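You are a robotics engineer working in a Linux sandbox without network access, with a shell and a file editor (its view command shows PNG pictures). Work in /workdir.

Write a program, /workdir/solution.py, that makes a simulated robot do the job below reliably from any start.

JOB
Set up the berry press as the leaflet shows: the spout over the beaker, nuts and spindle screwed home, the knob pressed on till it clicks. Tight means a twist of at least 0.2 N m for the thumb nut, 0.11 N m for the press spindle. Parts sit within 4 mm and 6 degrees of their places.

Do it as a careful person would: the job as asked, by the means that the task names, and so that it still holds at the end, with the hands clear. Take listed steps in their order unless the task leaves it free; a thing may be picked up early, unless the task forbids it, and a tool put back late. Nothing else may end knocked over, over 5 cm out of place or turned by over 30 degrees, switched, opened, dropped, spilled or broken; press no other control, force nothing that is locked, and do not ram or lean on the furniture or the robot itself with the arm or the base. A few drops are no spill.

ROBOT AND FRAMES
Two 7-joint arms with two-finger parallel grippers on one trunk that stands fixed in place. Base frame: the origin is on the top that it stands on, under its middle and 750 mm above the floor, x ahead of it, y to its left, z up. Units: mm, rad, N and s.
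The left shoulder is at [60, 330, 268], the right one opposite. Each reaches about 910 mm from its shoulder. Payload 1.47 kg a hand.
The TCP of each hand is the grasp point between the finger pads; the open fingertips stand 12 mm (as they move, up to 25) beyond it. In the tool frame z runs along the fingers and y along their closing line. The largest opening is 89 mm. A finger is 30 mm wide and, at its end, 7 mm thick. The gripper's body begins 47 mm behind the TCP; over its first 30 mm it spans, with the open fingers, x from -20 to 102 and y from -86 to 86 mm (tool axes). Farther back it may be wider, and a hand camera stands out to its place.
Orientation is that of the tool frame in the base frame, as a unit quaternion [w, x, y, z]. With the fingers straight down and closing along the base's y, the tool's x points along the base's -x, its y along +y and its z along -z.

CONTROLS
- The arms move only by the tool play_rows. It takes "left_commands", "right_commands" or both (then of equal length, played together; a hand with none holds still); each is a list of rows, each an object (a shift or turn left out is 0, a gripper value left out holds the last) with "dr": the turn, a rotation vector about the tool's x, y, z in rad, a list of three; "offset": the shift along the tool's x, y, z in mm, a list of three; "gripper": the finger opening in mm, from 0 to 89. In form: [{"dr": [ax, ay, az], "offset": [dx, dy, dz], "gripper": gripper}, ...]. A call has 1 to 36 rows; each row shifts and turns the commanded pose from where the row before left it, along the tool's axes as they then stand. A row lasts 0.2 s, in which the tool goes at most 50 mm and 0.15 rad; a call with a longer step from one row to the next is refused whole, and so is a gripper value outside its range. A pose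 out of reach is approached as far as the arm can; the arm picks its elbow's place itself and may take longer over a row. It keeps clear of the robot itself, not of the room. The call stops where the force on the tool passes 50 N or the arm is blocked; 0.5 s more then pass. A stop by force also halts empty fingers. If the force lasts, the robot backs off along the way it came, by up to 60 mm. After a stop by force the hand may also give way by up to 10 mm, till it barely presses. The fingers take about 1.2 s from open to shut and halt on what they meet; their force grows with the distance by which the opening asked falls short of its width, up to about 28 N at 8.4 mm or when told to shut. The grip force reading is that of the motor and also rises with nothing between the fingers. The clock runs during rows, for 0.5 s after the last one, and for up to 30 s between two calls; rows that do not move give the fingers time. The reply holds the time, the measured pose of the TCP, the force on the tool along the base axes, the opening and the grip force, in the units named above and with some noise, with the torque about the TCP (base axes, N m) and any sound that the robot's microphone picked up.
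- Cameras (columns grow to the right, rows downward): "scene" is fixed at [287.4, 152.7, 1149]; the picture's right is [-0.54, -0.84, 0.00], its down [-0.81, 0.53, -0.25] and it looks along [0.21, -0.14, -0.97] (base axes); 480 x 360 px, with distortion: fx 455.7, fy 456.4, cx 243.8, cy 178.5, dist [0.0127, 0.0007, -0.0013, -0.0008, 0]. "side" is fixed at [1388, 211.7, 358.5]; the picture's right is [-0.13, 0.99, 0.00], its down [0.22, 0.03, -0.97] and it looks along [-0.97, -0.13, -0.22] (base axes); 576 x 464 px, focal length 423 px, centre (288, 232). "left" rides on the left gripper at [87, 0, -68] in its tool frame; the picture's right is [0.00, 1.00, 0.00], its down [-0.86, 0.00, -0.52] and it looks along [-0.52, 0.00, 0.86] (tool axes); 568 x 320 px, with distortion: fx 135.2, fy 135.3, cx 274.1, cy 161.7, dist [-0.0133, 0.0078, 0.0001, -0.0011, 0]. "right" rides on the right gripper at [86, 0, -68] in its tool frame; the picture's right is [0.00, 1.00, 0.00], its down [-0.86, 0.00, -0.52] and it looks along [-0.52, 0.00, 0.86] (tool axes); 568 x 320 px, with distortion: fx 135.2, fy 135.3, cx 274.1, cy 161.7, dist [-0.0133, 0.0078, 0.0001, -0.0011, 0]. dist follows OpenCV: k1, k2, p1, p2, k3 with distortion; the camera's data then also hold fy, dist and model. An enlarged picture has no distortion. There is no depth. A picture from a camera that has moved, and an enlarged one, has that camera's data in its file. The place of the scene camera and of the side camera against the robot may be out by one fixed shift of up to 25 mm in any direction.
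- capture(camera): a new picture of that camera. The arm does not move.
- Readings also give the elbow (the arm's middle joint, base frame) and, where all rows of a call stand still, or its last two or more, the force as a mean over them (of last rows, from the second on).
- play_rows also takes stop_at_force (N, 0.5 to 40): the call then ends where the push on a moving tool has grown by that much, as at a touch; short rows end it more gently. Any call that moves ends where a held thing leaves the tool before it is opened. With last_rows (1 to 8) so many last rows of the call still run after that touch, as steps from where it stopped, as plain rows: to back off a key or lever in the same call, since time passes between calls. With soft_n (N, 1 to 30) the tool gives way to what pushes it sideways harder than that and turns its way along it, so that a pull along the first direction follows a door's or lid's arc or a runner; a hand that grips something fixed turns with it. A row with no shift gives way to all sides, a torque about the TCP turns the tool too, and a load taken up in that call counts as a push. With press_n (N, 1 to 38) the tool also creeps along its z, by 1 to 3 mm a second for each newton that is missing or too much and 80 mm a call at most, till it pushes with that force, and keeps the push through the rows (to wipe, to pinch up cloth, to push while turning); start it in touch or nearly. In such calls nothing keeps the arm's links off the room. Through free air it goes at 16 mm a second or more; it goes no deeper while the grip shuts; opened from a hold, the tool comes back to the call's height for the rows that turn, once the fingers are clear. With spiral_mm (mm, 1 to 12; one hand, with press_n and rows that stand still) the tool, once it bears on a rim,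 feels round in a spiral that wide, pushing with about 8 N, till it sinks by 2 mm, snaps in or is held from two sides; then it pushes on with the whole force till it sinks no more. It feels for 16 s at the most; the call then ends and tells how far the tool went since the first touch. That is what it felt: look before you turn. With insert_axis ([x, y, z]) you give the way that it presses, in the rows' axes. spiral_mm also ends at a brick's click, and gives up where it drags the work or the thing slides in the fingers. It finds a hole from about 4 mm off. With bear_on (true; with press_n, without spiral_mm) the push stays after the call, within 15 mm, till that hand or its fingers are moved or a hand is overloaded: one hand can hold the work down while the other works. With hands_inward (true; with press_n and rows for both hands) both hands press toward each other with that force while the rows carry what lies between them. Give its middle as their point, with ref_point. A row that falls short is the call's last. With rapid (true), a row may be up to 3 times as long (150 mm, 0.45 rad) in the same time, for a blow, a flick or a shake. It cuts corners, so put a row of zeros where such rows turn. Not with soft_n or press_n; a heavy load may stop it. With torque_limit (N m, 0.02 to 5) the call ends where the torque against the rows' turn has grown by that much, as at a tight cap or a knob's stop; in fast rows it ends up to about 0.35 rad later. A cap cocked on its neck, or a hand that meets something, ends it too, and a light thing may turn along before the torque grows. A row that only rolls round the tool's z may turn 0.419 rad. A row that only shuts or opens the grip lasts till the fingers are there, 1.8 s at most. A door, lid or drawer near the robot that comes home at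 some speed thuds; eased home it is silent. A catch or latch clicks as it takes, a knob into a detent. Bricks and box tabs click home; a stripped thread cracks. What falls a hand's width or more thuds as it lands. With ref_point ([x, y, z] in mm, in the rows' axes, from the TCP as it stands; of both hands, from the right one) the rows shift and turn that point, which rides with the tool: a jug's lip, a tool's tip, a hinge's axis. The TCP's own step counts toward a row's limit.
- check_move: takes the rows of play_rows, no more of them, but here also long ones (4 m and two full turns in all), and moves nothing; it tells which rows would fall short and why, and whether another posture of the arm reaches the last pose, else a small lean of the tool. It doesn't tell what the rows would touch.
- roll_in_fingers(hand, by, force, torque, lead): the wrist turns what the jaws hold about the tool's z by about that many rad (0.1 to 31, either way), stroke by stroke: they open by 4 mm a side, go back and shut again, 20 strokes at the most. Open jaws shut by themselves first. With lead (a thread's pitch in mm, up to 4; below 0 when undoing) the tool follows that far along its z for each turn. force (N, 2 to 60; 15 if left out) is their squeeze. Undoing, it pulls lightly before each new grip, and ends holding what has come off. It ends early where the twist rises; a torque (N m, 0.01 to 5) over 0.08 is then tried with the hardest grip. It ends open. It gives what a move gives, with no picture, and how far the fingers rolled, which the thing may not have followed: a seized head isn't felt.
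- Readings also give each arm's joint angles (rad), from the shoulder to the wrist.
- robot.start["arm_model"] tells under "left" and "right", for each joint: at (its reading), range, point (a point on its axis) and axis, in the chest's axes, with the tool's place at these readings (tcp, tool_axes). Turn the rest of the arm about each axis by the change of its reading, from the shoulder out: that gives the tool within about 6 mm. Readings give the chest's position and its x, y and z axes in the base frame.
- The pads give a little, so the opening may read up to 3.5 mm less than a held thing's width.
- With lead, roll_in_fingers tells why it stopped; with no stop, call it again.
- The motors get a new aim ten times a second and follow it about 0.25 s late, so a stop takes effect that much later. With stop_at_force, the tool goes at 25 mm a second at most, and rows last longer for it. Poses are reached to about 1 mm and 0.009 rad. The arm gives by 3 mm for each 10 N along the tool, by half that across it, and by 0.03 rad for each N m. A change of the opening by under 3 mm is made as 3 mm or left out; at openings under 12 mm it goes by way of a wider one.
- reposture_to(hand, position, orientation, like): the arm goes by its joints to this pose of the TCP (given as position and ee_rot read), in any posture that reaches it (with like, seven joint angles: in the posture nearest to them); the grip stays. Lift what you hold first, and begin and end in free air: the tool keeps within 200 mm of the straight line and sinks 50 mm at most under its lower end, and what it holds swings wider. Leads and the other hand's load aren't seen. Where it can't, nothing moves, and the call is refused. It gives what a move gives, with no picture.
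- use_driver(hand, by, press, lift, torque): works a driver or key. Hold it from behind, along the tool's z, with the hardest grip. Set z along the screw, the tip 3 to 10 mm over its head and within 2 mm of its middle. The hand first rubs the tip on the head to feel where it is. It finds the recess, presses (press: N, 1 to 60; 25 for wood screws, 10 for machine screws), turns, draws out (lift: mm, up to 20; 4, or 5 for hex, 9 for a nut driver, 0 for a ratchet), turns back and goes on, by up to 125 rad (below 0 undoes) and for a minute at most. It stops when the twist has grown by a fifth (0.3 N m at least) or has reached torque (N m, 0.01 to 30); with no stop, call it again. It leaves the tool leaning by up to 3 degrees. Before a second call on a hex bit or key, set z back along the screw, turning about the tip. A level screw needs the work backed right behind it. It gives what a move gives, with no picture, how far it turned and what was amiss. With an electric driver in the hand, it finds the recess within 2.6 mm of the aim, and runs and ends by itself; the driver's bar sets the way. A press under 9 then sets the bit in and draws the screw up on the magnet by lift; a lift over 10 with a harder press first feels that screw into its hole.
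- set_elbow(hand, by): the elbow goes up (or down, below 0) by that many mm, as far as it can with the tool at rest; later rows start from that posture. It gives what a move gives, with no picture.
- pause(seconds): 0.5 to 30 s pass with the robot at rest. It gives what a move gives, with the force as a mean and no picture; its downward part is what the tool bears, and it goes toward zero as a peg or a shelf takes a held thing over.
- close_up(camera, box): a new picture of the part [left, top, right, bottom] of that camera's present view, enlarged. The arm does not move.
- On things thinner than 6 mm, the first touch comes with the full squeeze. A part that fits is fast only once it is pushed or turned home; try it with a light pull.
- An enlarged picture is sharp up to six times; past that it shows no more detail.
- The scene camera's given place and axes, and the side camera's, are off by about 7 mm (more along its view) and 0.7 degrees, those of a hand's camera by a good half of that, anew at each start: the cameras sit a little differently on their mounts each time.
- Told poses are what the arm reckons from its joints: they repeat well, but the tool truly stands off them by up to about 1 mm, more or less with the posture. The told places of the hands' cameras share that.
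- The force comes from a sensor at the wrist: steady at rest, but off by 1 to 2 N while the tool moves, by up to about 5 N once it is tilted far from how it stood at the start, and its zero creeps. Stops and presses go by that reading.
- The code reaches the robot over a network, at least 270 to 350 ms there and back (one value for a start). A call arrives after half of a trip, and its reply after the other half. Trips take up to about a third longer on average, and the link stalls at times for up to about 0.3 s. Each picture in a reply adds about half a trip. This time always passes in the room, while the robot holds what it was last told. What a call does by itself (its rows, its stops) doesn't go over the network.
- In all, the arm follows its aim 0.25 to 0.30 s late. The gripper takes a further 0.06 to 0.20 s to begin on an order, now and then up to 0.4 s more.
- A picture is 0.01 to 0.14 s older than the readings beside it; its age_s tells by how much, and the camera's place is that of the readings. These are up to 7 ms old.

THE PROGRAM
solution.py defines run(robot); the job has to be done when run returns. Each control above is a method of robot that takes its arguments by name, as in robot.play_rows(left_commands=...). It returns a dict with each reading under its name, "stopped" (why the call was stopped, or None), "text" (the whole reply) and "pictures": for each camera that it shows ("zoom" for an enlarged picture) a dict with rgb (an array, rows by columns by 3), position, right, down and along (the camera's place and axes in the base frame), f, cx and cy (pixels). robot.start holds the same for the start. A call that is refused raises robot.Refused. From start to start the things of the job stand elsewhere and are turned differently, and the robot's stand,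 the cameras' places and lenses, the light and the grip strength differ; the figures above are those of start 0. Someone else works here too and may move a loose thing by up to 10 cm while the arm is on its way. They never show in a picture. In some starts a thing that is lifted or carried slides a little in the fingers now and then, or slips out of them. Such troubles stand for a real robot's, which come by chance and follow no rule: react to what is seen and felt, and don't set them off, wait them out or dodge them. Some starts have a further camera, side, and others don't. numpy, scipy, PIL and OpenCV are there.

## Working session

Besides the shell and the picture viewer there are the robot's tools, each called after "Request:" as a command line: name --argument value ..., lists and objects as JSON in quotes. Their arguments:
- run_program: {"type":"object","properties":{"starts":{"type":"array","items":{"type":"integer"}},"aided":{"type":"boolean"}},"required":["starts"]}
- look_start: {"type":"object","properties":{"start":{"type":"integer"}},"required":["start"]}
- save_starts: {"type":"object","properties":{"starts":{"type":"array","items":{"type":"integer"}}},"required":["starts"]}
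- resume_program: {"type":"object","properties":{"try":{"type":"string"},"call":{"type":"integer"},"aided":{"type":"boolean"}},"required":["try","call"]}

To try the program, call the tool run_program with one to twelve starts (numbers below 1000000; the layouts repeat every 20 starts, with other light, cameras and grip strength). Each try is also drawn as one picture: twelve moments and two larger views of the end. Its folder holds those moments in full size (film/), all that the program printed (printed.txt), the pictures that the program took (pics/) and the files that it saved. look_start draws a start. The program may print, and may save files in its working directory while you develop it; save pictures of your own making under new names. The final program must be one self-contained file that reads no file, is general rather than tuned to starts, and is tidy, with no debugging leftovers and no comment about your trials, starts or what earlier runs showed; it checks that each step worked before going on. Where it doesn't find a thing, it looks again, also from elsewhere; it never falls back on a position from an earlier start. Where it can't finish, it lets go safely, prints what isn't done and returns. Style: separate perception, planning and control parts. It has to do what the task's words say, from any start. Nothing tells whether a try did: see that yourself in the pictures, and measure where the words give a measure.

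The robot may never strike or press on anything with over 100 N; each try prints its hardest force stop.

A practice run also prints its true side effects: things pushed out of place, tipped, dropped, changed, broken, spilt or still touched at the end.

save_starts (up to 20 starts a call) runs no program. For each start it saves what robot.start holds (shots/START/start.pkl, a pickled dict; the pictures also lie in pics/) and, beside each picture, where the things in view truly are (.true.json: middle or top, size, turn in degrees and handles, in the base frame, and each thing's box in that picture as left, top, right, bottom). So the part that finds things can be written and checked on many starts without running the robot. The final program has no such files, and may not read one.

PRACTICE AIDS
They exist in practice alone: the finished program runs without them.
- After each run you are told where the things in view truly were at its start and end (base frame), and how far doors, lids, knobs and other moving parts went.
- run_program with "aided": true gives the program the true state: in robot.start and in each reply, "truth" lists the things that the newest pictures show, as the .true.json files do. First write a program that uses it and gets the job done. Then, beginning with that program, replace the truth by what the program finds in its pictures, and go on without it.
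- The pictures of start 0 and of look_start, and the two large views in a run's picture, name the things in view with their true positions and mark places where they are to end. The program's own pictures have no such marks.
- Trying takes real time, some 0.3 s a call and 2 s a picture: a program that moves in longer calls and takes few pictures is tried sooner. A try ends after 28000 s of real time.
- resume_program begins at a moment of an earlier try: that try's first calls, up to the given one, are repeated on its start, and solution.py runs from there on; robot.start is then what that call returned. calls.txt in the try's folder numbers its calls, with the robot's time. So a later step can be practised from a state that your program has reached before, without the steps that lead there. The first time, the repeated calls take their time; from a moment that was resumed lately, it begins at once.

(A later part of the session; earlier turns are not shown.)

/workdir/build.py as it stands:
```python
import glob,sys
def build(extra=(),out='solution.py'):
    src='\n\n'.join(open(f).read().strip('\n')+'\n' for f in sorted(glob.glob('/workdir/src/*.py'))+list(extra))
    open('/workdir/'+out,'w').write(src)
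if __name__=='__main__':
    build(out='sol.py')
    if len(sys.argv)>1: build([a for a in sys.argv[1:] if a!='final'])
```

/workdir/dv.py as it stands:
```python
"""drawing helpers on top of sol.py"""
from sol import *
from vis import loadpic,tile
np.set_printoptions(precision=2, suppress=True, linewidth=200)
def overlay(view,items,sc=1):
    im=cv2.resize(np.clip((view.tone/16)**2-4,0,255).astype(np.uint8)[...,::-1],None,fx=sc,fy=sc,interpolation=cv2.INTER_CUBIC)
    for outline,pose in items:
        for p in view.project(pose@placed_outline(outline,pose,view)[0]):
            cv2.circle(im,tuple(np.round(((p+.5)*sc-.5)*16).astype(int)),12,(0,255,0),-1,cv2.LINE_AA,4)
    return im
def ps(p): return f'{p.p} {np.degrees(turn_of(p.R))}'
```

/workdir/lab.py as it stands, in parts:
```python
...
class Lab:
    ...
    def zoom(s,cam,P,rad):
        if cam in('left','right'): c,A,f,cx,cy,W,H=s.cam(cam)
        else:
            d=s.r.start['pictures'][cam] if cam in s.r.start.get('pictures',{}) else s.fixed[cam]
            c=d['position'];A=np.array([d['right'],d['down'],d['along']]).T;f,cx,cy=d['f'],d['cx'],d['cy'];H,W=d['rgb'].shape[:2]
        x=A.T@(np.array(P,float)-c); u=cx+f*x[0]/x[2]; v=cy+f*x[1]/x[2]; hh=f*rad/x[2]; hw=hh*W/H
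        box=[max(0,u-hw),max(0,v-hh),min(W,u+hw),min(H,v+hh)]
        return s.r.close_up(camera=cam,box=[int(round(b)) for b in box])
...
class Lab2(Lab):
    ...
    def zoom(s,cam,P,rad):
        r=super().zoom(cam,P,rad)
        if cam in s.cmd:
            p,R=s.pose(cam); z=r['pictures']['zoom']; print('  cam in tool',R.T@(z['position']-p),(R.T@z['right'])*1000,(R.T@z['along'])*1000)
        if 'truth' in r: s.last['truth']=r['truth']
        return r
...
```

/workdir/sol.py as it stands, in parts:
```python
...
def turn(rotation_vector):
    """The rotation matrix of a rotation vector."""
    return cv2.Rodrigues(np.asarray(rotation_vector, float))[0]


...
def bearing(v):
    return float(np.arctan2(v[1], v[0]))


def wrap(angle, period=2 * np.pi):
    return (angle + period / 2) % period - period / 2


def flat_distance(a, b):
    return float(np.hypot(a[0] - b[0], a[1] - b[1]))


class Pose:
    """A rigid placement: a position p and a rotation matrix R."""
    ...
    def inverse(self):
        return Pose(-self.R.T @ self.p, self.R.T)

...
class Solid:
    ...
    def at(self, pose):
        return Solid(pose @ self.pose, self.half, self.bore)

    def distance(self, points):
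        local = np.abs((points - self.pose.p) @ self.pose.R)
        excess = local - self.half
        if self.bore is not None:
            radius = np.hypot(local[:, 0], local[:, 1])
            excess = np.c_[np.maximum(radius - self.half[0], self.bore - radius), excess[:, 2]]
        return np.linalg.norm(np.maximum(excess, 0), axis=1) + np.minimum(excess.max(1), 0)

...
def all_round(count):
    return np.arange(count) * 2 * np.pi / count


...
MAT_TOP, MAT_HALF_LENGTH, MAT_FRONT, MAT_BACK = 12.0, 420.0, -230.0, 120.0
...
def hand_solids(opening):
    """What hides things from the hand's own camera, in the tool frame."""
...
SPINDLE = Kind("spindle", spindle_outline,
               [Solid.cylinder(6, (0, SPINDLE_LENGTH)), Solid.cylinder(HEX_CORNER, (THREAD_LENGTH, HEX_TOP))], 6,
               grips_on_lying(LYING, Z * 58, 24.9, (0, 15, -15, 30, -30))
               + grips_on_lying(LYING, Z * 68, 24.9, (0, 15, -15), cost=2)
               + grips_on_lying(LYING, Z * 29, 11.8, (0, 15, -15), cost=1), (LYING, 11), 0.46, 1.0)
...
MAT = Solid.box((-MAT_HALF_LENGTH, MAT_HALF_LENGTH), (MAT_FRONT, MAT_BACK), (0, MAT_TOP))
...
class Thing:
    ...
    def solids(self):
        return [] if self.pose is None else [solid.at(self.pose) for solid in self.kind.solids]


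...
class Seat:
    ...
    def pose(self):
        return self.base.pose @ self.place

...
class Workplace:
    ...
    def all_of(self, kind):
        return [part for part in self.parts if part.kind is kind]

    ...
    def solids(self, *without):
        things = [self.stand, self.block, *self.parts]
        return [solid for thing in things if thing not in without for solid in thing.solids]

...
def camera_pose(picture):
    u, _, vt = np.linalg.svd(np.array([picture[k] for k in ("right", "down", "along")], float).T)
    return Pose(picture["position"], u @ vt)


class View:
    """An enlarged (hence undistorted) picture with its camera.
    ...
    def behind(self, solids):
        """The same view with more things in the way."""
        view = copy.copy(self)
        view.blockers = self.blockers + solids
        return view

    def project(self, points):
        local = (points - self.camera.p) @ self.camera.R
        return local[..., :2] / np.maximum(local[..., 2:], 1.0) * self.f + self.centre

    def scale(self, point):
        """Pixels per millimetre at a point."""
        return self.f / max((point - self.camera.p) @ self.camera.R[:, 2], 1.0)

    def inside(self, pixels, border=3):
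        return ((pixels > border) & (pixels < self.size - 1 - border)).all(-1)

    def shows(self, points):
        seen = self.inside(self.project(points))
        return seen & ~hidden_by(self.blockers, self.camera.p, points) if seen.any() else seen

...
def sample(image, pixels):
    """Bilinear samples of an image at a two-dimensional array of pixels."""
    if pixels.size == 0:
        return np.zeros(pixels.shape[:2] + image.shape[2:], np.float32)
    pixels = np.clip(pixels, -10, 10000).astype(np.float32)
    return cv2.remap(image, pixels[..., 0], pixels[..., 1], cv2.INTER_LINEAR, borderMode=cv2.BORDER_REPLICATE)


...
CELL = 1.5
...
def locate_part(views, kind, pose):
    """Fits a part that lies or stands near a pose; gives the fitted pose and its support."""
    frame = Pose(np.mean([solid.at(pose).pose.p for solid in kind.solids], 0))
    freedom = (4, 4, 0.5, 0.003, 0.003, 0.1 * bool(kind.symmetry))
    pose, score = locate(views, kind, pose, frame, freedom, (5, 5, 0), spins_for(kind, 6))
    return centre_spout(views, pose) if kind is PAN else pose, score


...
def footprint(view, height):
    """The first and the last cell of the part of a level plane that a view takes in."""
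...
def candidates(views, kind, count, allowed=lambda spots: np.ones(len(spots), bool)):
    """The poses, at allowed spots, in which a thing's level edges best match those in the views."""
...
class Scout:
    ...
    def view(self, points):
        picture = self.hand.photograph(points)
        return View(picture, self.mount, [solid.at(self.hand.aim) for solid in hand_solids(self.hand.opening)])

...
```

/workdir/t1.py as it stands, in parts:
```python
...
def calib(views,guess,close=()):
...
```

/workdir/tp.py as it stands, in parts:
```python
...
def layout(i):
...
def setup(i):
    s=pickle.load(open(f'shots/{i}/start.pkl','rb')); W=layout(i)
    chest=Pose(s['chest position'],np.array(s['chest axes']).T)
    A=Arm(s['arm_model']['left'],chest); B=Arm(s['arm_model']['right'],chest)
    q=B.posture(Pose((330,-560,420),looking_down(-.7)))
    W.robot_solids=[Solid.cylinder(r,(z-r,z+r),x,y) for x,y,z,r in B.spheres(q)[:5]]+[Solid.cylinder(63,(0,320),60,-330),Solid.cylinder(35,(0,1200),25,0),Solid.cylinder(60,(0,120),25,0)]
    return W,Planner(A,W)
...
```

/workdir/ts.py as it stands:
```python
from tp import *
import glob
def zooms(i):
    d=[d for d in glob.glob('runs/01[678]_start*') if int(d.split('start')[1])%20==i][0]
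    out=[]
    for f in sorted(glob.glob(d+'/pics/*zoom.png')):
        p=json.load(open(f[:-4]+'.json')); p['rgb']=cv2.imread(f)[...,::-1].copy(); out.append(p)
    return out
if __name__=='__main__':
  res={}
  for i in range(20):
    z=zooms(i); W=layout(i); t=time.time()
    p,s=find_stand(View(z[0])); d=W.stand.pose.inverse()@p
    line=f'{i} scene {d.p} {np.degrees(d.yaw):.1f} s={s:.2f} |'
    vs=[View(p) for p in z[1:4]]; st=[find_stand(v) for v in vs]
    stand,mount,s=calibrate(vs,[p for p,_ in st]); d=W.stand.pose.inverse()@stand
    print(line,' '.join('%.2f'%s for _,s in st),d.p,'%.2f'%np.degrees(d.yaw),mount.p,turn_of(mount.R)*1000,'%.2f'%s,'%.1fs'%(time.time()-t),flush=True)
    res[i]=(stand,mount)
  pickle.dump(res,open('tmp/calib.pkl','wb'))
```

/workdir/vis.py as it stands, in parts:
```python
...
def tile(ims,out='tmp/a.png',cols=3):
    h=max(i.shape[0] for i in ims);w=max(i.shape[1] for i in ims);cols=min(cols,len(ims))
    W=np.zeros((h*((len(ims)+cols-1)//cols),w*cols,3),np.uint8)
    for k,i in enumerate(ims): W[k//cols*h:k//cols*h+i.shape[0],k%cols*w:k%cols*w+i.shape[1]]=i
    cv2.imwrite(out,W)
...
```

```bash
cd /workdir && ls runs/021_start1 runs/021_start1/film; cut -c1-170 runs/021_start1/printed.txt | grep -v "roll 0.0" | head -120
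```

```text
runs/021_start1:
calls.txt
film
film.png
pics
printed.txt
solution.py
state0.pkl
state1.pkl
state2.pkl
state3.pkl
state4.pkl
state5.pkl

runs/021_start1/film:
00_0s.png
01_31s.png
02_71s.png
03_97s.png
04_142s.png
05_169s.png
06_212s.png
07_253s.png
08_318s.png
09_397s.png
10_465s.png
11_557s.png
survey missing: [] stand [396.3  69.4   0. ] block [169.7  65.9  11.9] mount [-1.  -2.1  0.4] t 38.8
> beaker t39  at[ 485.9 -125.1   11.5] w45/60 lean0 cost 0.0+0.0+1.1
  look beaker s0.80 d[-0.   0.8  0.2] err[-0.1 -1.3 -0.4] tilt0.1/0
  look beaker s0.75 d[ 0.1 -0.4  0.2] err[ 0.  -1.7 -0.1] tilt0.1/0
  hand s0.84 d[-0.1  0.  -3.3] [0.1 0.1 0. ] err[-0.3 -0.8  0.1] tilt0.4/0
  seat d[-0.2 -0.   0.3] 0.04
  OFFSET
  SPIRAL d[-2.1 -2.1 -4.4] 18s None
  lower True d[-2.2 -2.1 -0.4] F[ 0.2 -0.2  4.2] w44.4
  look beaker s0.86 d[ 1.  -0.6 -0.1] err[ 0.2 -1.9  0.2] tilt0.1/0
  real 232s
beaker: in place
> pan t128  at[ 232.3 -304.4   11.7] w5/18 lean0 cost 0.0+0.0+3.0
  look pan s0.77 d[ 0.2 -0.2  0.1] err[-1.4 -2.  -0.2] y-1.2 tilt0.1/0
  look pan s0.72 d[-0.4 -0.3 -0.2] err[-0.8 -1.3 -0.4] y-1.1 tilt0.1/0
  hand s0.69 d[-0.2 -0.6 -2.3] [ 0.4  0.  -0.5] err[-0.6 -2.7 -0.6] y-2.8 tilt0.3/1
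  seat d[0.  0.1 0.6] 0.10
  OFFSET
  lower True d[ 1.2 -1.   0.6] F[ 2.9 -2.4 -1.6] w4.8
  look pan s0.80 d[-0.3  0.4 -0.8] err[ 0.3 -0.8 -0.2] y-0.7 tilt0.1/0
  real 297s
pan: in place
> basket t174  at[ 149.7 -187.6   11.4] w5/18 lean0 cost 0.0+0.0+0.2
  look basket s0.91 d[ 0.   0.3 -0.3] err[-1.2 -1.4 -0.9] tilt0.0/0
  look basket s0.80 d[-0.1 -0.6  0.2] err[-0.4 -1.  -0.7] tilt0.1/0
basket: it isn't in the fingers
   HEARD thud t 199.7
> basket t204  at[ 185.9 -169.9   12.1] w5/18 lean0 cost 0.0+0.0+0.2
  look basket s0.92 d[-0.1  0.7 -0.5] err[-0.2 -1.1 -0.5] tilt0.0/0
  look basket s0.84 d[-0.9  0.8 -0.2] err[-1.1 -1.4 -0.6] tilt0.0/0
  hand s0.75 d[ 0.3 -0.  -0.4] [ 0.1 -0.4  0. ] err[ 0.4 -1.6 -0.5] tilt0.5/1
  seat d[ 0.3 -0.1  0. ] -0.57
  OFFSET
  lower True d[ 1.1 -0.2 -1.4] F[ 0.  -0.1 -1.4] w5.2
  look basket s0.78 d[-0.5  0.2 -0.9] err[ 0.1 -0.7 -0.3] tilt0.1/0
  real 414s
basket: in place
> plate t248  at[805.5 195.1  11.7] w22/37 lean30 cost 2.5+1.0+1.0
  look plate s0.91 d[ 0.2 -0.   0.7] err[ 0.7 -1.9  0.3] tilt0.0/0
  look plate s0.88 d[-0.1 -0.8  0.1] err[ 0.5 -1.7  0.4] tilt0.0/0
  hand s0.84 d[ 0. -0. -0.] [-0.1 -0.1 -0. ] err[-0.2 -2.2 -0.1] tilt0.1/0
  seat d[-0.2 -0.9  0. ] 0.00
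  OFFSET
  SPIRAL d[ -2.6   1.7 -17.9] 10s stopped in row 3 (left hand): it sank and bears again, or is held from two sides; the commanded pose is now the measured one
  lower True d[-2.4  1.7 -0.4] F[2.5 1.6 1.4] w21.6
  look plate s0.75 d[ 0.5 -0.3 -0.4] err[ 0.2 -1.4 -0. ] tilt0.1/0
  real 524s
plate: in place
> beam t304  at[508.9 326.3  12.1] w26/41 lean0 cost 3.0+0.8+0.4
  look beam s0.93 d[ 0.2 -0.  -0. ] err[ 1.1 -0.7  0. ] y-0.6 tilt0.0/0
  look beam s0.90 d[-0.5 -0.3  0.1] err[ 0.7 -0.9  0.1] y0.1 tilt0.1/0
  hand s0.77 d[-0.1  0.1 -0. ] [-0.1 -0.  -0. ] err[-0.1 -0.7  0.7] y-0.0 tilt0.3/1
  seat d[0. 0. 0.] 0.00
  OFFSET
  SPIRAL d[ -2.    0.7 -27.3] 6s stopped in row 3 (left hand): it sank and bears again, or is held from two sides; the commanded pose is now the measured one
  lower True d[-1.6  0.3  0.5] F[-0.3  0.3  0.8] w25.6
  look beam s0.76 d[ 0.1 -0.5  0.2] err[ 0.3 -1.3 -0.2] y-0.0 tilt0.0/0
  real 631s
beam: in place
> thumb nut t355 STOP at[484.1 186.5  11.3] w27/42 lean15 cost 1.2+5.5+0.0
  look thumb nut s0.91 d[ 1.2 -1.3 -0.3] err[ 1.3 -1.8 -1. ] tilt0.0/0
  look thumb nut s0.94 d[ 1.5 -1.2  0.3] err[ 0.8 -3.  -0.7] tilt0.0/0
  hand s0.95 d[-0.1 -0.  -0.1] [0.  0.1 0. ] err[-1.5  0.5 -1. ] tilt0.2/0
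  seat d[0. 0. 0.] 0.00
  OFFSET
  lower True d[ 1.1 -0.7 -1.2] F[-0.9  0.1  0.7] w26.0
> thumb nut t401  at[ 269.4 -154.5   12. ] w27/42 lean0 cost 0.0+0.0+1.0
  look thumb nut s0.94 d[ 0.5 -1.8 -0.5] err[-1.1 -1.2 -0.5] tilt0.0/0
  look thumb nut s0.94 d[-0.7 -0.4  0.2] err[-0.8 -1.6 -0.3] tilt0.0/1
thumb nut: a move was cut short: stopped in row 7 (left hand): the held thing left the tool; the commanded pose is now the measured one
survey missing: ['thumb nut'] stand [396.3  69.4   0. ] block [170.   65.9  11.9] mount [-1.  -2.1  0.4] t 485.4
survey missing: ['thumb nut'] stand [396.3  69.4   0. ] block [169.6  66.4  11.5] mount [-1.  -2.1  0.4] t 548.7
Stopped: the thumb nut is nowhere to be seen
Not done: thumb nut, thumb nut, spindle, knob
```

```bash
cd /workdir && cut -c1-170 runs/021_start12/printed.txt | grep -v "roll" | head -120; ls -la --time-style=full-iso runs/021_start1/state* runs/021_start12/state* | awk '{print $7,$9}'
```

```text
survey missing: ['spindle'] stand [396.   71.3   0. ] block [169.9  63.9  12.3] mount [ 1.1 -3.   5.2] t 111.4
> beaker t111  at[565.2 -54.3  12. ] w45/60 lean0 cost 0.0+0.0+1.1
  look beaker s0.75 d[-0.5 -1.1 -0.4] err[-0.3  0.6 -0.4] tilt0.0/0
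  look beaker s0.77 d[-0.2 -0.4  0.1] err[-0.5  0.2 -0.4] tilt0.1/0
  hand s0.82 d[-0.  0. -0.] [ 0.1  0.  -0. ] err[ 0.1  0.8 -0.2] tilt0.4/0
  seat d[-0.7 -0.6  0.4] 0.01
  OFFSET
  lower True d[-0.1 -1.7  0.6] F[-1.4 -2.1  0.7] w44.8
  look beaker s0.78 d[ 0.1 -0.5  0.1] err[ 0.6 -0.4 -0.5] tilt0.1/1
  real 251s
beaker: in place
> pan t170  at[ 181.9 -110.4   11.4] w5/18 lean0 cost 0.0+0.0+3.0
  look pan s0.81 d[ 0.8 -0.1 -0.3] err[-0.1  0.2 -0.9] y0.4 tilt0.1/0
  look pan s0.74 d[-0.3 -0.8  0.1] err[-0.4 -0.7 -0.8] y0.6 tilt0.1/0
  hand s0.75 d[ 0.  -0.3 -0.7] [ 0.   0.  -0.2] err[ 1.1  0.6 -1.8] y0.3 tilt0.3/1
  seat d[0.6 0.4 0.2] 0.07
  OFFSET
  lower True d[ 0.8 -1.4  1.7] F[ 1.1 -1.1 -0.5] w4.8
  look pan s0.81 d[ 1.   0.6 -1. ] err[ 1.1  0.9 -0.7] y0.6 tilt0.1/0
  real 310s
pan: in place
> basket t216  at[ 281.3 -245.8   11.2] w5/18 lean0 cost 0.0+0.0+0.2
  look basket s0.90 d[-1.1 -0.1 -0.1] err[-0.8  1.  -1. ] tilt0.1/0
  look basket s0.88 d[-0.  -0.5  0.1] err[ 0.2  0.5 -0.9] tilt0.1/0
  hand s0.76 d[-0.  -0.4 -0.5] [-0.4  0.  -0. ] err[ 0.  -0.  -1.1] tilt0.3/0
  seat d[-0.9 -1.  -0.5] -0.73
  OFFSET
  lower True d[ 0.1 -0.1 -0.9] F[-0.4  0.3 -2.4] w5.2
  look basket s0.76 d[ 0.2  0.2 -0.8] err[-0.2  0.5 -1. ] tilt0.0/0
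  real 382s
basket: in place
> plate t261  at[758.8 128.6  11.7] w22/37 lean15 cost 1.2+0.7+1.1
  look plate s0.91 d[-0.5 -1.   0.2] err[ 0.4  0.6 -0.3] tilt0.1/0
  look plate s0.93 d[-0.5 -0.3  0.2] err[-0.1  0.3 -0.1] tilt0.1/0
  hand s0.86 d[ 0.1 -0.  -0. ] [-0.1 -0.2 -0. ] err[ 0.2  0.7 -0.2] tilt0.1/0
  seat d[ 0.4  0.3 -0.1] 0.00
  OFFSET
  SPIRAL d[ -1.1  -0.6 -18.5] 6s stopped in row 3 (left hand): it sank and bears again, or is held from two sides; the commanded pose is now the measured one
  lower True d[-1.7 -1.2  0. ] F[-0.1  0.7  1. ] w22.0
  look plate s0.69 d[ 0.4  0.4 -0.1] err[ 0.1  0.7 -0.5] tilt0.0/0
  real 470s
plate: in place
> beam t312  at[589.6 272.5  11.9] w39/54 lean0 cost 0.0+0.6+0.5
  look beam s0.94 d[0.6 0.1 0.1] err[ 0.2  0.6 -0. ] y0.4 tilt0.1/0
  look beam s0.94 d[ 0.2 -0.1 -0.1] err[ 0.5  0.5 -0.1] y0.5 tilt0.0/0
  hand s0.77 d[-0.1  0.1 -0.1] [ 0.1 -0.  -0.1] err[ 0.3  0.4 -0.5] y0.3 tilt0.2/0
  seat d[ 0.2  0.2 -0.1] 0.23
  OFFSET
  SPIRAL d[ -1.6  -0.6 -27. ] 6s stopped in row 3 (left hand): it sank and bears again, or is held from two sides; the commanded pose is now the measured one
  lower True d[-1.5 -1.2  0.3] F[-0.7  0.3  0.1] w39.2
  look beam s0.83 d[0.5 0.4 0. ] err[ 0.7  0.2 -0.4] y0.5 tilt0.1/0
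  real 580s
beam: in place
> thumb nut t364  at[629.9 335.2  11.9] w27/42 lean0 cost 0.0+0.8+1.0
  look thumb nut s0.92 d[ 1.2 -0.2 -0.4] err[ 0.1  1.  -0.5] tilt0.0/0
  look thumb nut s0.91 d[-0.3 -0.9  0.1] err[-1.2  0.2 -0.4] tilt0.0/0
  hand s0.84 d[-0. -0.  0.] [-0.   0.1  0. ] err[-0.3  0.3 -1.3] tilt0.1/0
  seat d[ 0.7 -0.9  0.1] -0.22
  OFFSET
  SPIRAL d[-1.4 -2.3 -5.7] 5s stopped in row 3 (left hand): it sank and bears again, or is held from two sides; the commanded pose is now the measured one
  lower True d[-1.6 -2.9 -1.2] F[-0.7 -0.   3. ] w26.7
  look thumb nut s0.80 d[ 0.4  0.5 -0.3] err[ 0.9  0.5 -0.4] tilt0.0/0
  real 1020s
thumb nut: in place
> thumb nut t527  at[ 498.3 -136.5   12. ] w27/42 lean0 cost 0.0+0.0+1.0
  look thumb nut s0.90 d[ 0.1 -2.4 -0.4] err[-0.6  0.1 -0.4] tilt0.0/0
  look thumb nut s0.91 d[-0.6 -0.2 -0.2] err[-0.2  1.  -0.5] tilt0.0/0
  hand s0.90 d[ 0.  -0.   0.1] [ 0.1 -0.1  0. ] err[ 0.3  0.1 -0.4] tilt0.2/0
  seat d[-1.2  0.2 -0.1] -0.08
  OFFSET
  lower True d[ 0.8 -1.3 -0.7] F[ 0.5 -0.9  0.6] w26.0
  look thumb nut s0.89 d[ 0.4  0.6 -0.2] err[ 0.8  0.5 -0.6] tilt0.0/0
  real 1437s
thumb nut: in place
survey missing: ['spindle'] stand [396.   71.3   0. ] block [169.8  63.4  12.8] mount [ 1.1 -3.   5.2] t 768.1
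survey missing: ['spindle'] stand [396.   71.3   0. ] block [170.1  63.7  12.3] mount [ 1.1 -3.   5.2] t 855.0
Stopped: the spindle is nowhere to be seen
Not done: spindle, knob
17:09:45.306857080 runs/021_start1/state0.pkl
17:12:18.503600995 runs/021_start1/state1.pkl
17:13:23.208280886 runs/021_start1/state2.pkl
17:15:19.995454929 runs/021_start1/state3.pkl
17:17:10.044361859 runs/021_start1/state4.pkl
17:18:56.881523301 runs/021_start1/state5.pkl
17:11:21.566115010 runs/021_start12/state0.pkl
17:12:36.834339156 runs/021_start12/state1.pkl
17:13:36.363327689 runs/021_start12/state2.pkl
17:14:48.643468070 runs/021_start12/state3.pkl
17:16:15.920364290 runs/021_start12/state4.pkl
17:18:06.255689309 runs/021_start12/state5.pkl
17:25:26.628590371 runs/021_start12/state6.pkl
17:32:23.160320852 runs/021_start12/state7.pkl
```

View /workdir/runs/021_start1/film.png

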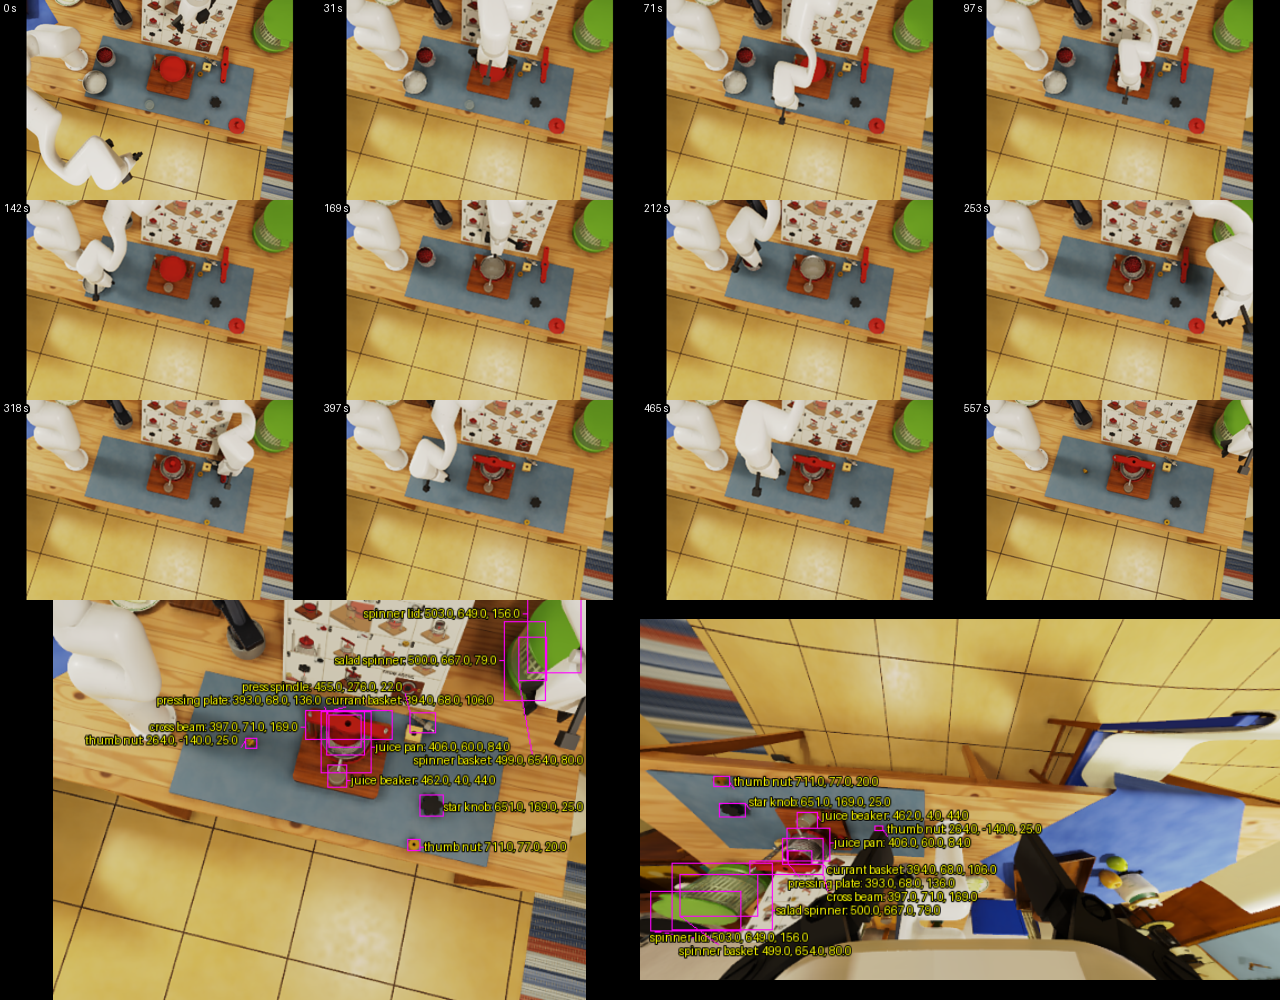

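```bash
cd /workdir && grep -n "" runs/021_start1/calls.txt | sed -n '36,56p;100,124p' | cut -c1-220; grep -i "fingers\|cut short\|HEARD" runs/019_start0/printed.txt | cut -c1-200
```

```text
36:36 118.9 s play_rows
37:37 120.9 s play_rows
38:38 123.1 s play_rows
39:39 123.4 s close_up
40:40 126.1 s play_rows
41:41 128.0 s play_rows
42:42 130.7 s reposture_to
43:43 133.1 s play_rows
44:44 136.0 s play_rows
45:45 136.4 s close_up
46:46 138.3 s play_rows
47:47 142.0 s play_rows
48:48 143.7 s play_rows
49:49 144.1 s close_up
50:50 147.2 s play_rows
51:51 150.1 s play_rows
52:52 152.8 s reposture_to
53:53 155.0 s play_rows
54:54 158.7 s play_rows
55:55 159.1 s close_up
56:56 161.0 s play_rows
100:100 246.6 s play_rows
101:101 248.1 s play_rows
102:102 252.9 s reposture_to
103:103 255.3 s play_rows
104:104 258.3 s play_rows
105:105 258.7 s close_up
106:106 260.5 s play_rows
107:107 264.2 s play_rows
108:108 265.9 s play_rows
109:109 266.2 s close_up
110:110 269.4 s play_rows
111:111 272.4 s play_rows
112:112 275.0 s reposture_to
113:113 276.7 s play_rows
114:114 279.8 s play_rows
115:115 280.2 s close_up
116:116 282.0 s play_rows
117:117 284.0 s play_rows
118:118 286.4 s play_rows
119:119 295.9 s play_rows
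120:120 297.5 s play_rows
121:121 299.6 s play_rows
122:122 300.0 s close_up
123:123 302.6 s play_rows
124:124 304.1 s play_rows
   HEARD thud t 253.9
beam: a move was cut short: stopped in row 6 (left hand): the held thing left the tool; the commanded pose is now the measured one
thumb nut: a move was cut short: stopped in row 10 (left hand): the held thing left the tool; the commanded pose is now the measured one
spindle: a move was cut short: stopped in row 8 (left hand): the held thing left the tool; the commanded pose is now the measured one
   HEARD thud t 733.3
```

```bash
cd /workdir && python3 build.py && cat > u.py <<'E'
from tp import *
import glob
def pics(run):
    d=glob.glob(f'runs/{run}')[0]; out=[]
    for f in sorted(glob.glob(d+'/pics/*zoom.png'),key=lambda f:int(f.split('/')[-1].split('_')[0])):
        p=json.load(open(f[:-4]+'.json')); p['file']=f; out.append(p)
    return out
def load(p):
    p['rgb']=cv2.imread(p['file'])[...,::-1].copy(); return p
def state(run,n,i):
    s=pickle.load(open(f'runs/{run}/state{n}.pkl','rb')); W,P=setup(i%20)
    for t,(p,f) in zip([W.stand,W.block]+W.parts,s['things']): t.pose=p and Pose(*p); t.fitted=f
    return W,P,Pose(*s['mount']),Pose(*s['cam'])
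def hview(p,mount,cam,opening=89):
    return View(load(p),mount,[s.at(camera_pose(p)@cam.inverse()) for s in hand_solids(opening)])
def crop(v,point,half=50,sc=3,items=()):
    c=v.project(point); im=overlay(v,items,sc); h=int(half*v.scale(point)*sc); x,y=(c*sc).astype(int)
    im=cv2.copyMakeBorder(im,h,h,h,h,0); return cv2.resize(im[y:y+2*h,x:x+2*h],(320,320),interpolation=cv2.INTER_CUBIC)
E
cat > a.py <<'E'
from u import *
R='021_start12'; z=pics(R); W,P,m,cam=state(R,0,12); T=layout(12); sp=T.all_of(SPINDLE)[0].pose
c=sp@(Z*38); ims=[]
print(len(z),c)
for k,p in enumerate(z[1:36]):
    v=hview(p,m,cam)
    if v.inside(v.project(c)):
        v2=v.behind(W.solids()); r=locate_part([v2],SPINDLE,sp)
        print(k+1,v.scale(c),v2.shows(c[None]),r[1],r[0].p-sp.p); ims.append(crop(v,c,60,items=[(SPINDLE.outline,r[0])]))
tile(ims,cols=4)
E
python3 a.py
```

```text
128 [371.6  197.75  21.61]
1 0.9605661701620503 [ True] 0.5296159996063732 [-1.91  1.75 -0.  ]
2 0.7558995139095601 [ True] 0.42777727416553324 [-1.12 -0.84  0.03]
3 0.6635571671847081 [ True] 0.29507105306485865 [-1.24  0.08  0.02]
5 1.3257288001073437 [ True] 0.5148732435122034 [-2.11  0.73  0.01]
11 1.3007290093656558 [ True] 0.3898663599320669 [-1.81  0.66  0.03]
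15 1.5964738094595385 [ True] 0.6062103260702749 [-1.33  1.84  0.01]
17 1.2900554098757664 [ True] 0.5178725027911403 [ 2.08 -2.02  0.03]
23 1.222727380819517 [ True] 0.0 [-2.48 -3.6  -0.02]
25 1.21592045023701 [ True] 0.31707100670847604 [-1.2  -0.82  0.01]
33 1.5283259541966827 [ True] 0.4219592830177396 [-1.35  2.11  0.02]
```

View /workdir/tmp/a.png

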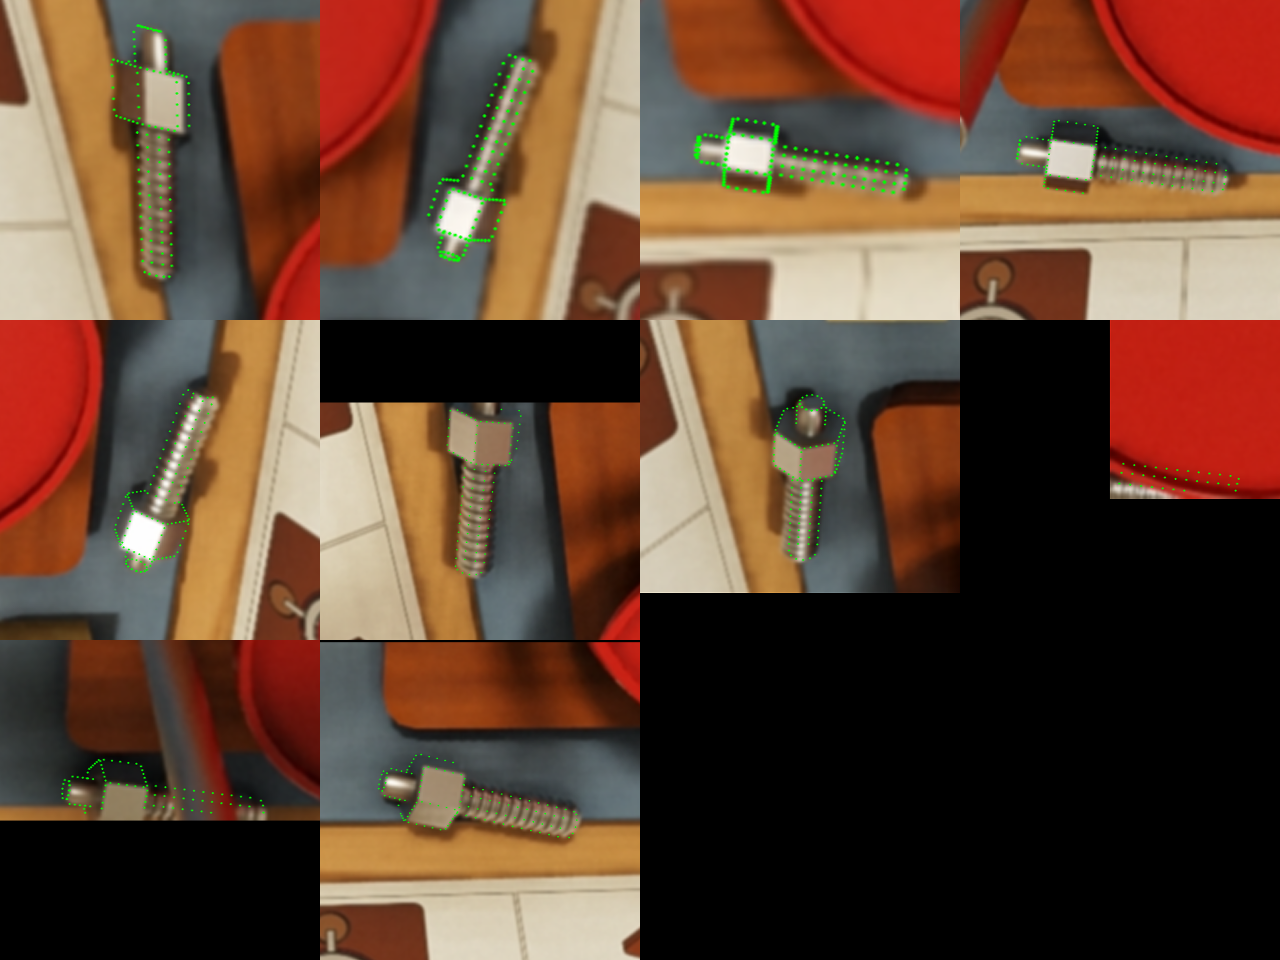

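```bash
cd /workdir && grep -A12 "> spindle" runs/019_start0/printed.txt | grep -v roll | cut -c1-150 | head -40; cat > a.py <<'E'
from u import *
R='021_start12'; z=pics(R); W,P,m,cam=state(R,0,12); T=layout(12); sp=T.all_of(SPINDLE)[0].pose
part=W.all_of(SPINDLE)[0]; others=W.solids(part)
for a,b in ((4,10),(10,20),(20,36)):
    vs=[hview(p,m,cam).behind(others) for p in z[a:b]]
    allowed=lambda spots:(np.min([s.distance(spots+2*Z) for s in others],0)>2)&(MAT.at(W.stand.pose).distance(spots)<35)
    print([('%.0f'%np.linalg.norm(p.p-sp.p),'%.2f'%locate_part(vs,SPINDLE,p)[1]) for p in candidates(vs,SPINDLE,12,allowed)], locate_part(vs,SPINDLE,sp)[1])
E
python3 a.py
```

```text
> spindle t712 VIA at[522.   10.   18.1] w25/37 lean18 cost 0.0+3.2+2.4
  look spindle s0.46 d[-0.5 -2.6 -0.4] err[-1.2  0.2 -0.6] tilt84.5/85
spindle: a move was cut short: stopped in row 8 (left hand): the held thing left the tool; the commanded pose is now the measured one
   HEARD thud t 733.3
> spindle t754 STOP at[524.2  -9.7  18. ] w12/24 lean0 cost 1.0+3.7+0.1
  look spindle s0.75 d[1.1 2.7 0.1] err[ 0.2  0.  -0.3] tilt84.5/85
  hand s0.52 d[-0.9  0.4  0.3] [-0.   0.  -0.4] err[-0.6  0.5 -1.1] tilt84.5/85
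  seat d[0. 0. 0.] 0.00
  lower short -1.2 F[-0.2 -0.3  0.7] w13.5
> spindle t801 VIA at[586.  206.1  18. ] w25/37 lean18 cost 0.0+1.6+2.4
  look spindle s0.46 d[-0.3 -2.5 -0.2] err[-0.7 -0.1 -0.6] tilt84.5/85
  hand s0.64 d[-0.5 -0.5  1.6] [-0.5  2.   0. ] err[1.2 0.1 0.2] y29.7 tilt2.0/1
  seat d[ 0.8 -0.4  0.1] 0.00
  lower short -0.4 F[ 0.3 -0.4  1.1] w24.9
> spindle t845  at[471.1 237.8  12.3] w22/40 lean0 cost 0.0+1.3+0.0
  look spindle s0.53 d[-1.1 -0.7 -0.1] err[ 0.   0.1 -0.3] y29.2 tilt0.0/0
  hand s0.42 d[ 0.2 -0.8 -2.9] [-0.   0.2  0.1] err[ 0.2 -0.7 -0.8] y29.8 tilt0.2/0
  seat d[-0.2 -0.5 -0.1] -0.01
  lower short 0.5 F[ 0.6 -1.8 -0.4] w21.6
[('85', '0.33'), ('37', '0.08'), ('69', '0.26'), ('47', '0.16'), ('185', '0.21'), ('530', '0.30'), ('557', '0.29'), ('377', '0.08'), ('274', '0.25'), ('45', '0.04'), ('475', '0.17'), ('393', '0.15')] 0.36903479638522196
[('302', '0.22'), ('171', '0.29'), ('3', '0.43'), ('251', '0.36'), ('63', '0.27'), ('305', '0.29'), ('146', '0.27'), ('163', '0.20'), ('220', '0.21'), ('86', '0.27'), ('57', '0.24'), ('265', '0.24')] 0.43331959685090377
[('249', '0.16'), ('215', '0.28'), ('562', '0.31'), ('303', '0.21'), ('64', '0.24'), ('365', '0.15'), ('511', '0.23'), ('241', '0.27'), ('481', '0.32'), ('185', '0.24'), ('171', '0.23'), ('358', '0.19')] 0.33975787075112596
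```

```bash
cd /workdir && cat > a.py <<'E'
from u import *
from ts import zooms
C=pickle.load(open('tmp/calib.pkl','rb'))
ims=[]
for i in range(20):
    z=zooms(i); T=layout(i); stand,mount=C[i]; sp=T.all_of(SPINDLE)[0]; c=sp.pose@(Z*38)
    vs=[View(p,mount).behind(T.solids(sp)) for p in z[4:]]
    vs=[v for v in vs if v.shows(sp.pose@np.array([Z*2,Z*25,Z*70])).all()]
    if not vs: print(i,'not shown'); continue
    v=max(vs,key=lambda v:v.scale(c)); im=cv2.resize(crop(v,c,60),(256,256),interpolation=cv2.INTER_AREA)
    cv2.putText(im,'%d sc%.2f s%.2f'%(i,v.scale(c),locate_part([v],SPINDLE,sp.pose)[1]),(3,14),0,.5,(0,255,0)); ims.append(im)
tile(ims,cols=5); print(z[4]['rgb'].shape)
E
python3 a.py
```

```text
7 not shown
15 not shown
(319, 568, 3)
```

View /workdir/tmp/a.png

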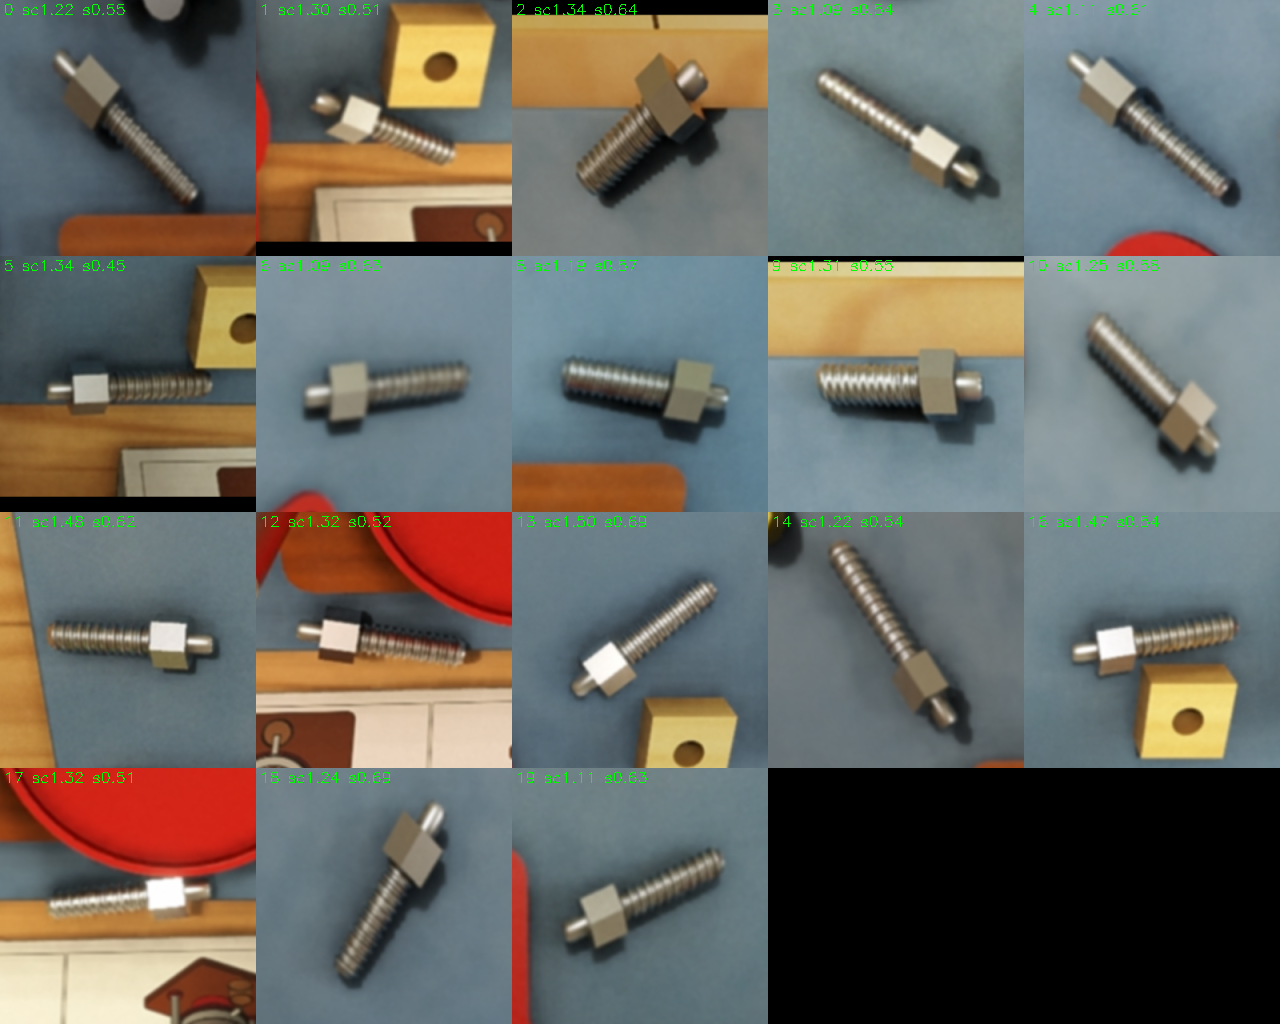

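```bash
cd /workdir && cat > a.py <<'E'
from u import *
from ts import zooms
C=pickle.load(open('tmp/calib.pkl','rb'))
PITCH=4
def ripples(view):
    low, high = (np.array(footprint(view, MAT_TOP + 11)) * CELL)
    xs, ys = np.meshgrid(np.arange(low[0], high[0]), np.arange(low[1], high[1]))
    points = np.dstack([xs, ys, np.full(xs.shape, MAT_TOP + 11)])
    pixels = view.project(points)
    image = sample(view.tone, pixels).mean(2)
    fine = (image - cv2.GaussianBlur(image, (0, 0), 1.5)) * view.inside(pixels, 4)
    fine = fine / np.sqrt(cv2.GaussianBlur(fine ** 2, (0, 0), 2.5) + (FL*view.grain) ** 2)
    grid = np.dstack(np.meshgrid(*[np.arange(-21, 22)] * 2))
    out=[]
    for yaw in all_round(32)[:16]:
        along, across = (grid @ turn(Z * yaw)[:2, :2]).transpose(2, 0, 1)
        bell = np.exp(-(along / 7) ** 2 - (across / 3.5) ** 2)
        waves = [cv2.filter2D(fine, -1, bell / bell.sum() * f(2 * np.pi * along / PITCH)) for f in (np.cos, np.sin)]
        bar = (np.abs(along) < 21) & (np.abs(across) < 2)
        out.append(cv2.filter2D(np.hypot(*waves), -1, bar / bar.sum()))
    out=np.array(out)
    return points,out.max(0),out.argmax(0)*np.pi/16
def test(name,vs,T,W):
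    sp=T.all_of(SPINDLE)[0]; c=sp.pose@(Z*25); tr=[]; fa=[]; others=T.solids(sp); t=time.time()
    for v in vs:
        P,s,y=ripples(v); r,cc=np.nonzero((s==cv2.dilate(s,np.ones((21,21))))&(s>.05)); sp_=P[r,cc]*[1,1,0]+Z*12
        ok=(np.min([o.distance(sp_+2*Z) for o in others],0)>2)&(MAT.at(T.stand.pose).distance(sp_)<35)&v.behind(others).shows(P[r,cc])
        for k in np.nonzero(ok)[0]:
            d=flat_distance(sp_[k],c)
            if d<25: tr.append('%.2f(%.0f,%.0f°)'%(s[r[k],cc[k]],d,np.degrees(wrap(y[r[k],cc[k]]-bearing(sp.pose.R[:,2]),np.pi))))
            else: fa.append((s[r[k],cc[k]],(T.stand.pose.inverse()@sp_[k])[:2].round()))
    print(name,tr,'false %.2f'%max(fa,key=lambda f:f[0])[0],max(fa,key=lambda f:f[0])[1],'%.1fs'%(time.time()-t))
FL=float(sys.argv[1])
for i in range(20):
    z=zooms(i); T=layout(i); stand,mount=C[i]
    test(i,[View(p,mount) for p in z[4:]],T,T)
R='021_start12'; z=pics(R); W,P,m,cam=state(R,0,12); T=layout(12)
for a,b in ((4,10),(10,20),(20,36)): test(R,[hview(p,m,cam) for p in z[a:b]],T,W)
E
python3 a.py 1.0
```

```text
0 ['0.21(9,-1°)', '0.21(6,-1°)'] false 0.19 [-199. -234.] 5.0s
1 ['0.24(7,4°)', '0.12(22,-63°)', '0.32(3,4°)'] false 0.19 [ -3. 112.] 5.3s
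2 ['0.24(5,-7°)', '0.17(25,61°)', '0.32(3,5°)'] false 0.24 [207. 128.] 4.9s
3 ['0.17(1,0°)', '0.25(5,0°)'] false 0.23 [198. 127.] 4.2s
4 ['0.31(8,0°)', '0.30(3,0°)'] false 0.22 [-129.   11.] 5.2s
5 ['0.25(11,0°)', '0.42(1,0°)'] false 0.25 [135. 129.] 5.1s
6 ['0.07(24,84°)', '0.16(4,-6°)', '0.20(5,5°)'] false 0.17 [ 361. -237.] 4.1s
7 ['0.24(23,11°)', '0.17(5,11°)'] false 0.27 [-52. 126.] 5.3s
8 ['0.19(12,8°)', '0.11(5,-3°)', '0.12(25,-82°)'] false 0.20 [ 347. -237.] 5.0s
9 ['0.26(8,2°)', '0.33(11,2°)'] false 0.23 [152. 128.] 4.5s
10 ['0.12(5,4°)'] false 0.19 [-120. -235.] 4.0s
11 ['0.27(5,-9°)'] false 0.21 [-61. 125.] 4.3s
12 ['0.37(6,2°)', '0.18(24,-77°)'] false 0.24 [127. 131.] 3.6s
13 ['0.15(15,6°)', '0.26(5,6°)'] false 0.22 [ 22. 126.] 3.8s
14 ['0.36(0,4°)', '0.21(8,4°)'] false 0.21 [ 31. 127.] 3.8s
15 ['0.37(3,8°)', '0.15(22,-59°)'] false 0.21 [140. 128.] 4.6s
16 ['0.29(13,-8°)', '0.31(4,3°)'] false 0.22 [ -2. 112.] 5.1s
17 ['0.14(16,57°)', '0.15(19,80°)'] false 0.21 [-53. 125.] 3.6s
18 ['0.08(24,4°)', '0.31(7,4°)'] false 0.20 [187. 128.] 3.5s
19 ['0.15(3,-12°)', '0.28(1,-0°)'] false 0.21 [-94. 127.] 3.5s
021_start12 ['0.41(2,2°)', '0.15(24,-77°)'] false 0.23 [  0. 120.] 4.1s
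021_start12 ['0.22(6,-9°)', '0.43(4,2°)', '0.18(6,2°)', '0.19(24,-88°)', '0.17(21,-77°)'] false 0.23 [-192.  140.] 6.6s
021_start12 ['0.16(23,13°)', '0.41(5,2°)', '0.15(23,-77°)'] false 0.27 [-191.  146.] 9.5s
```

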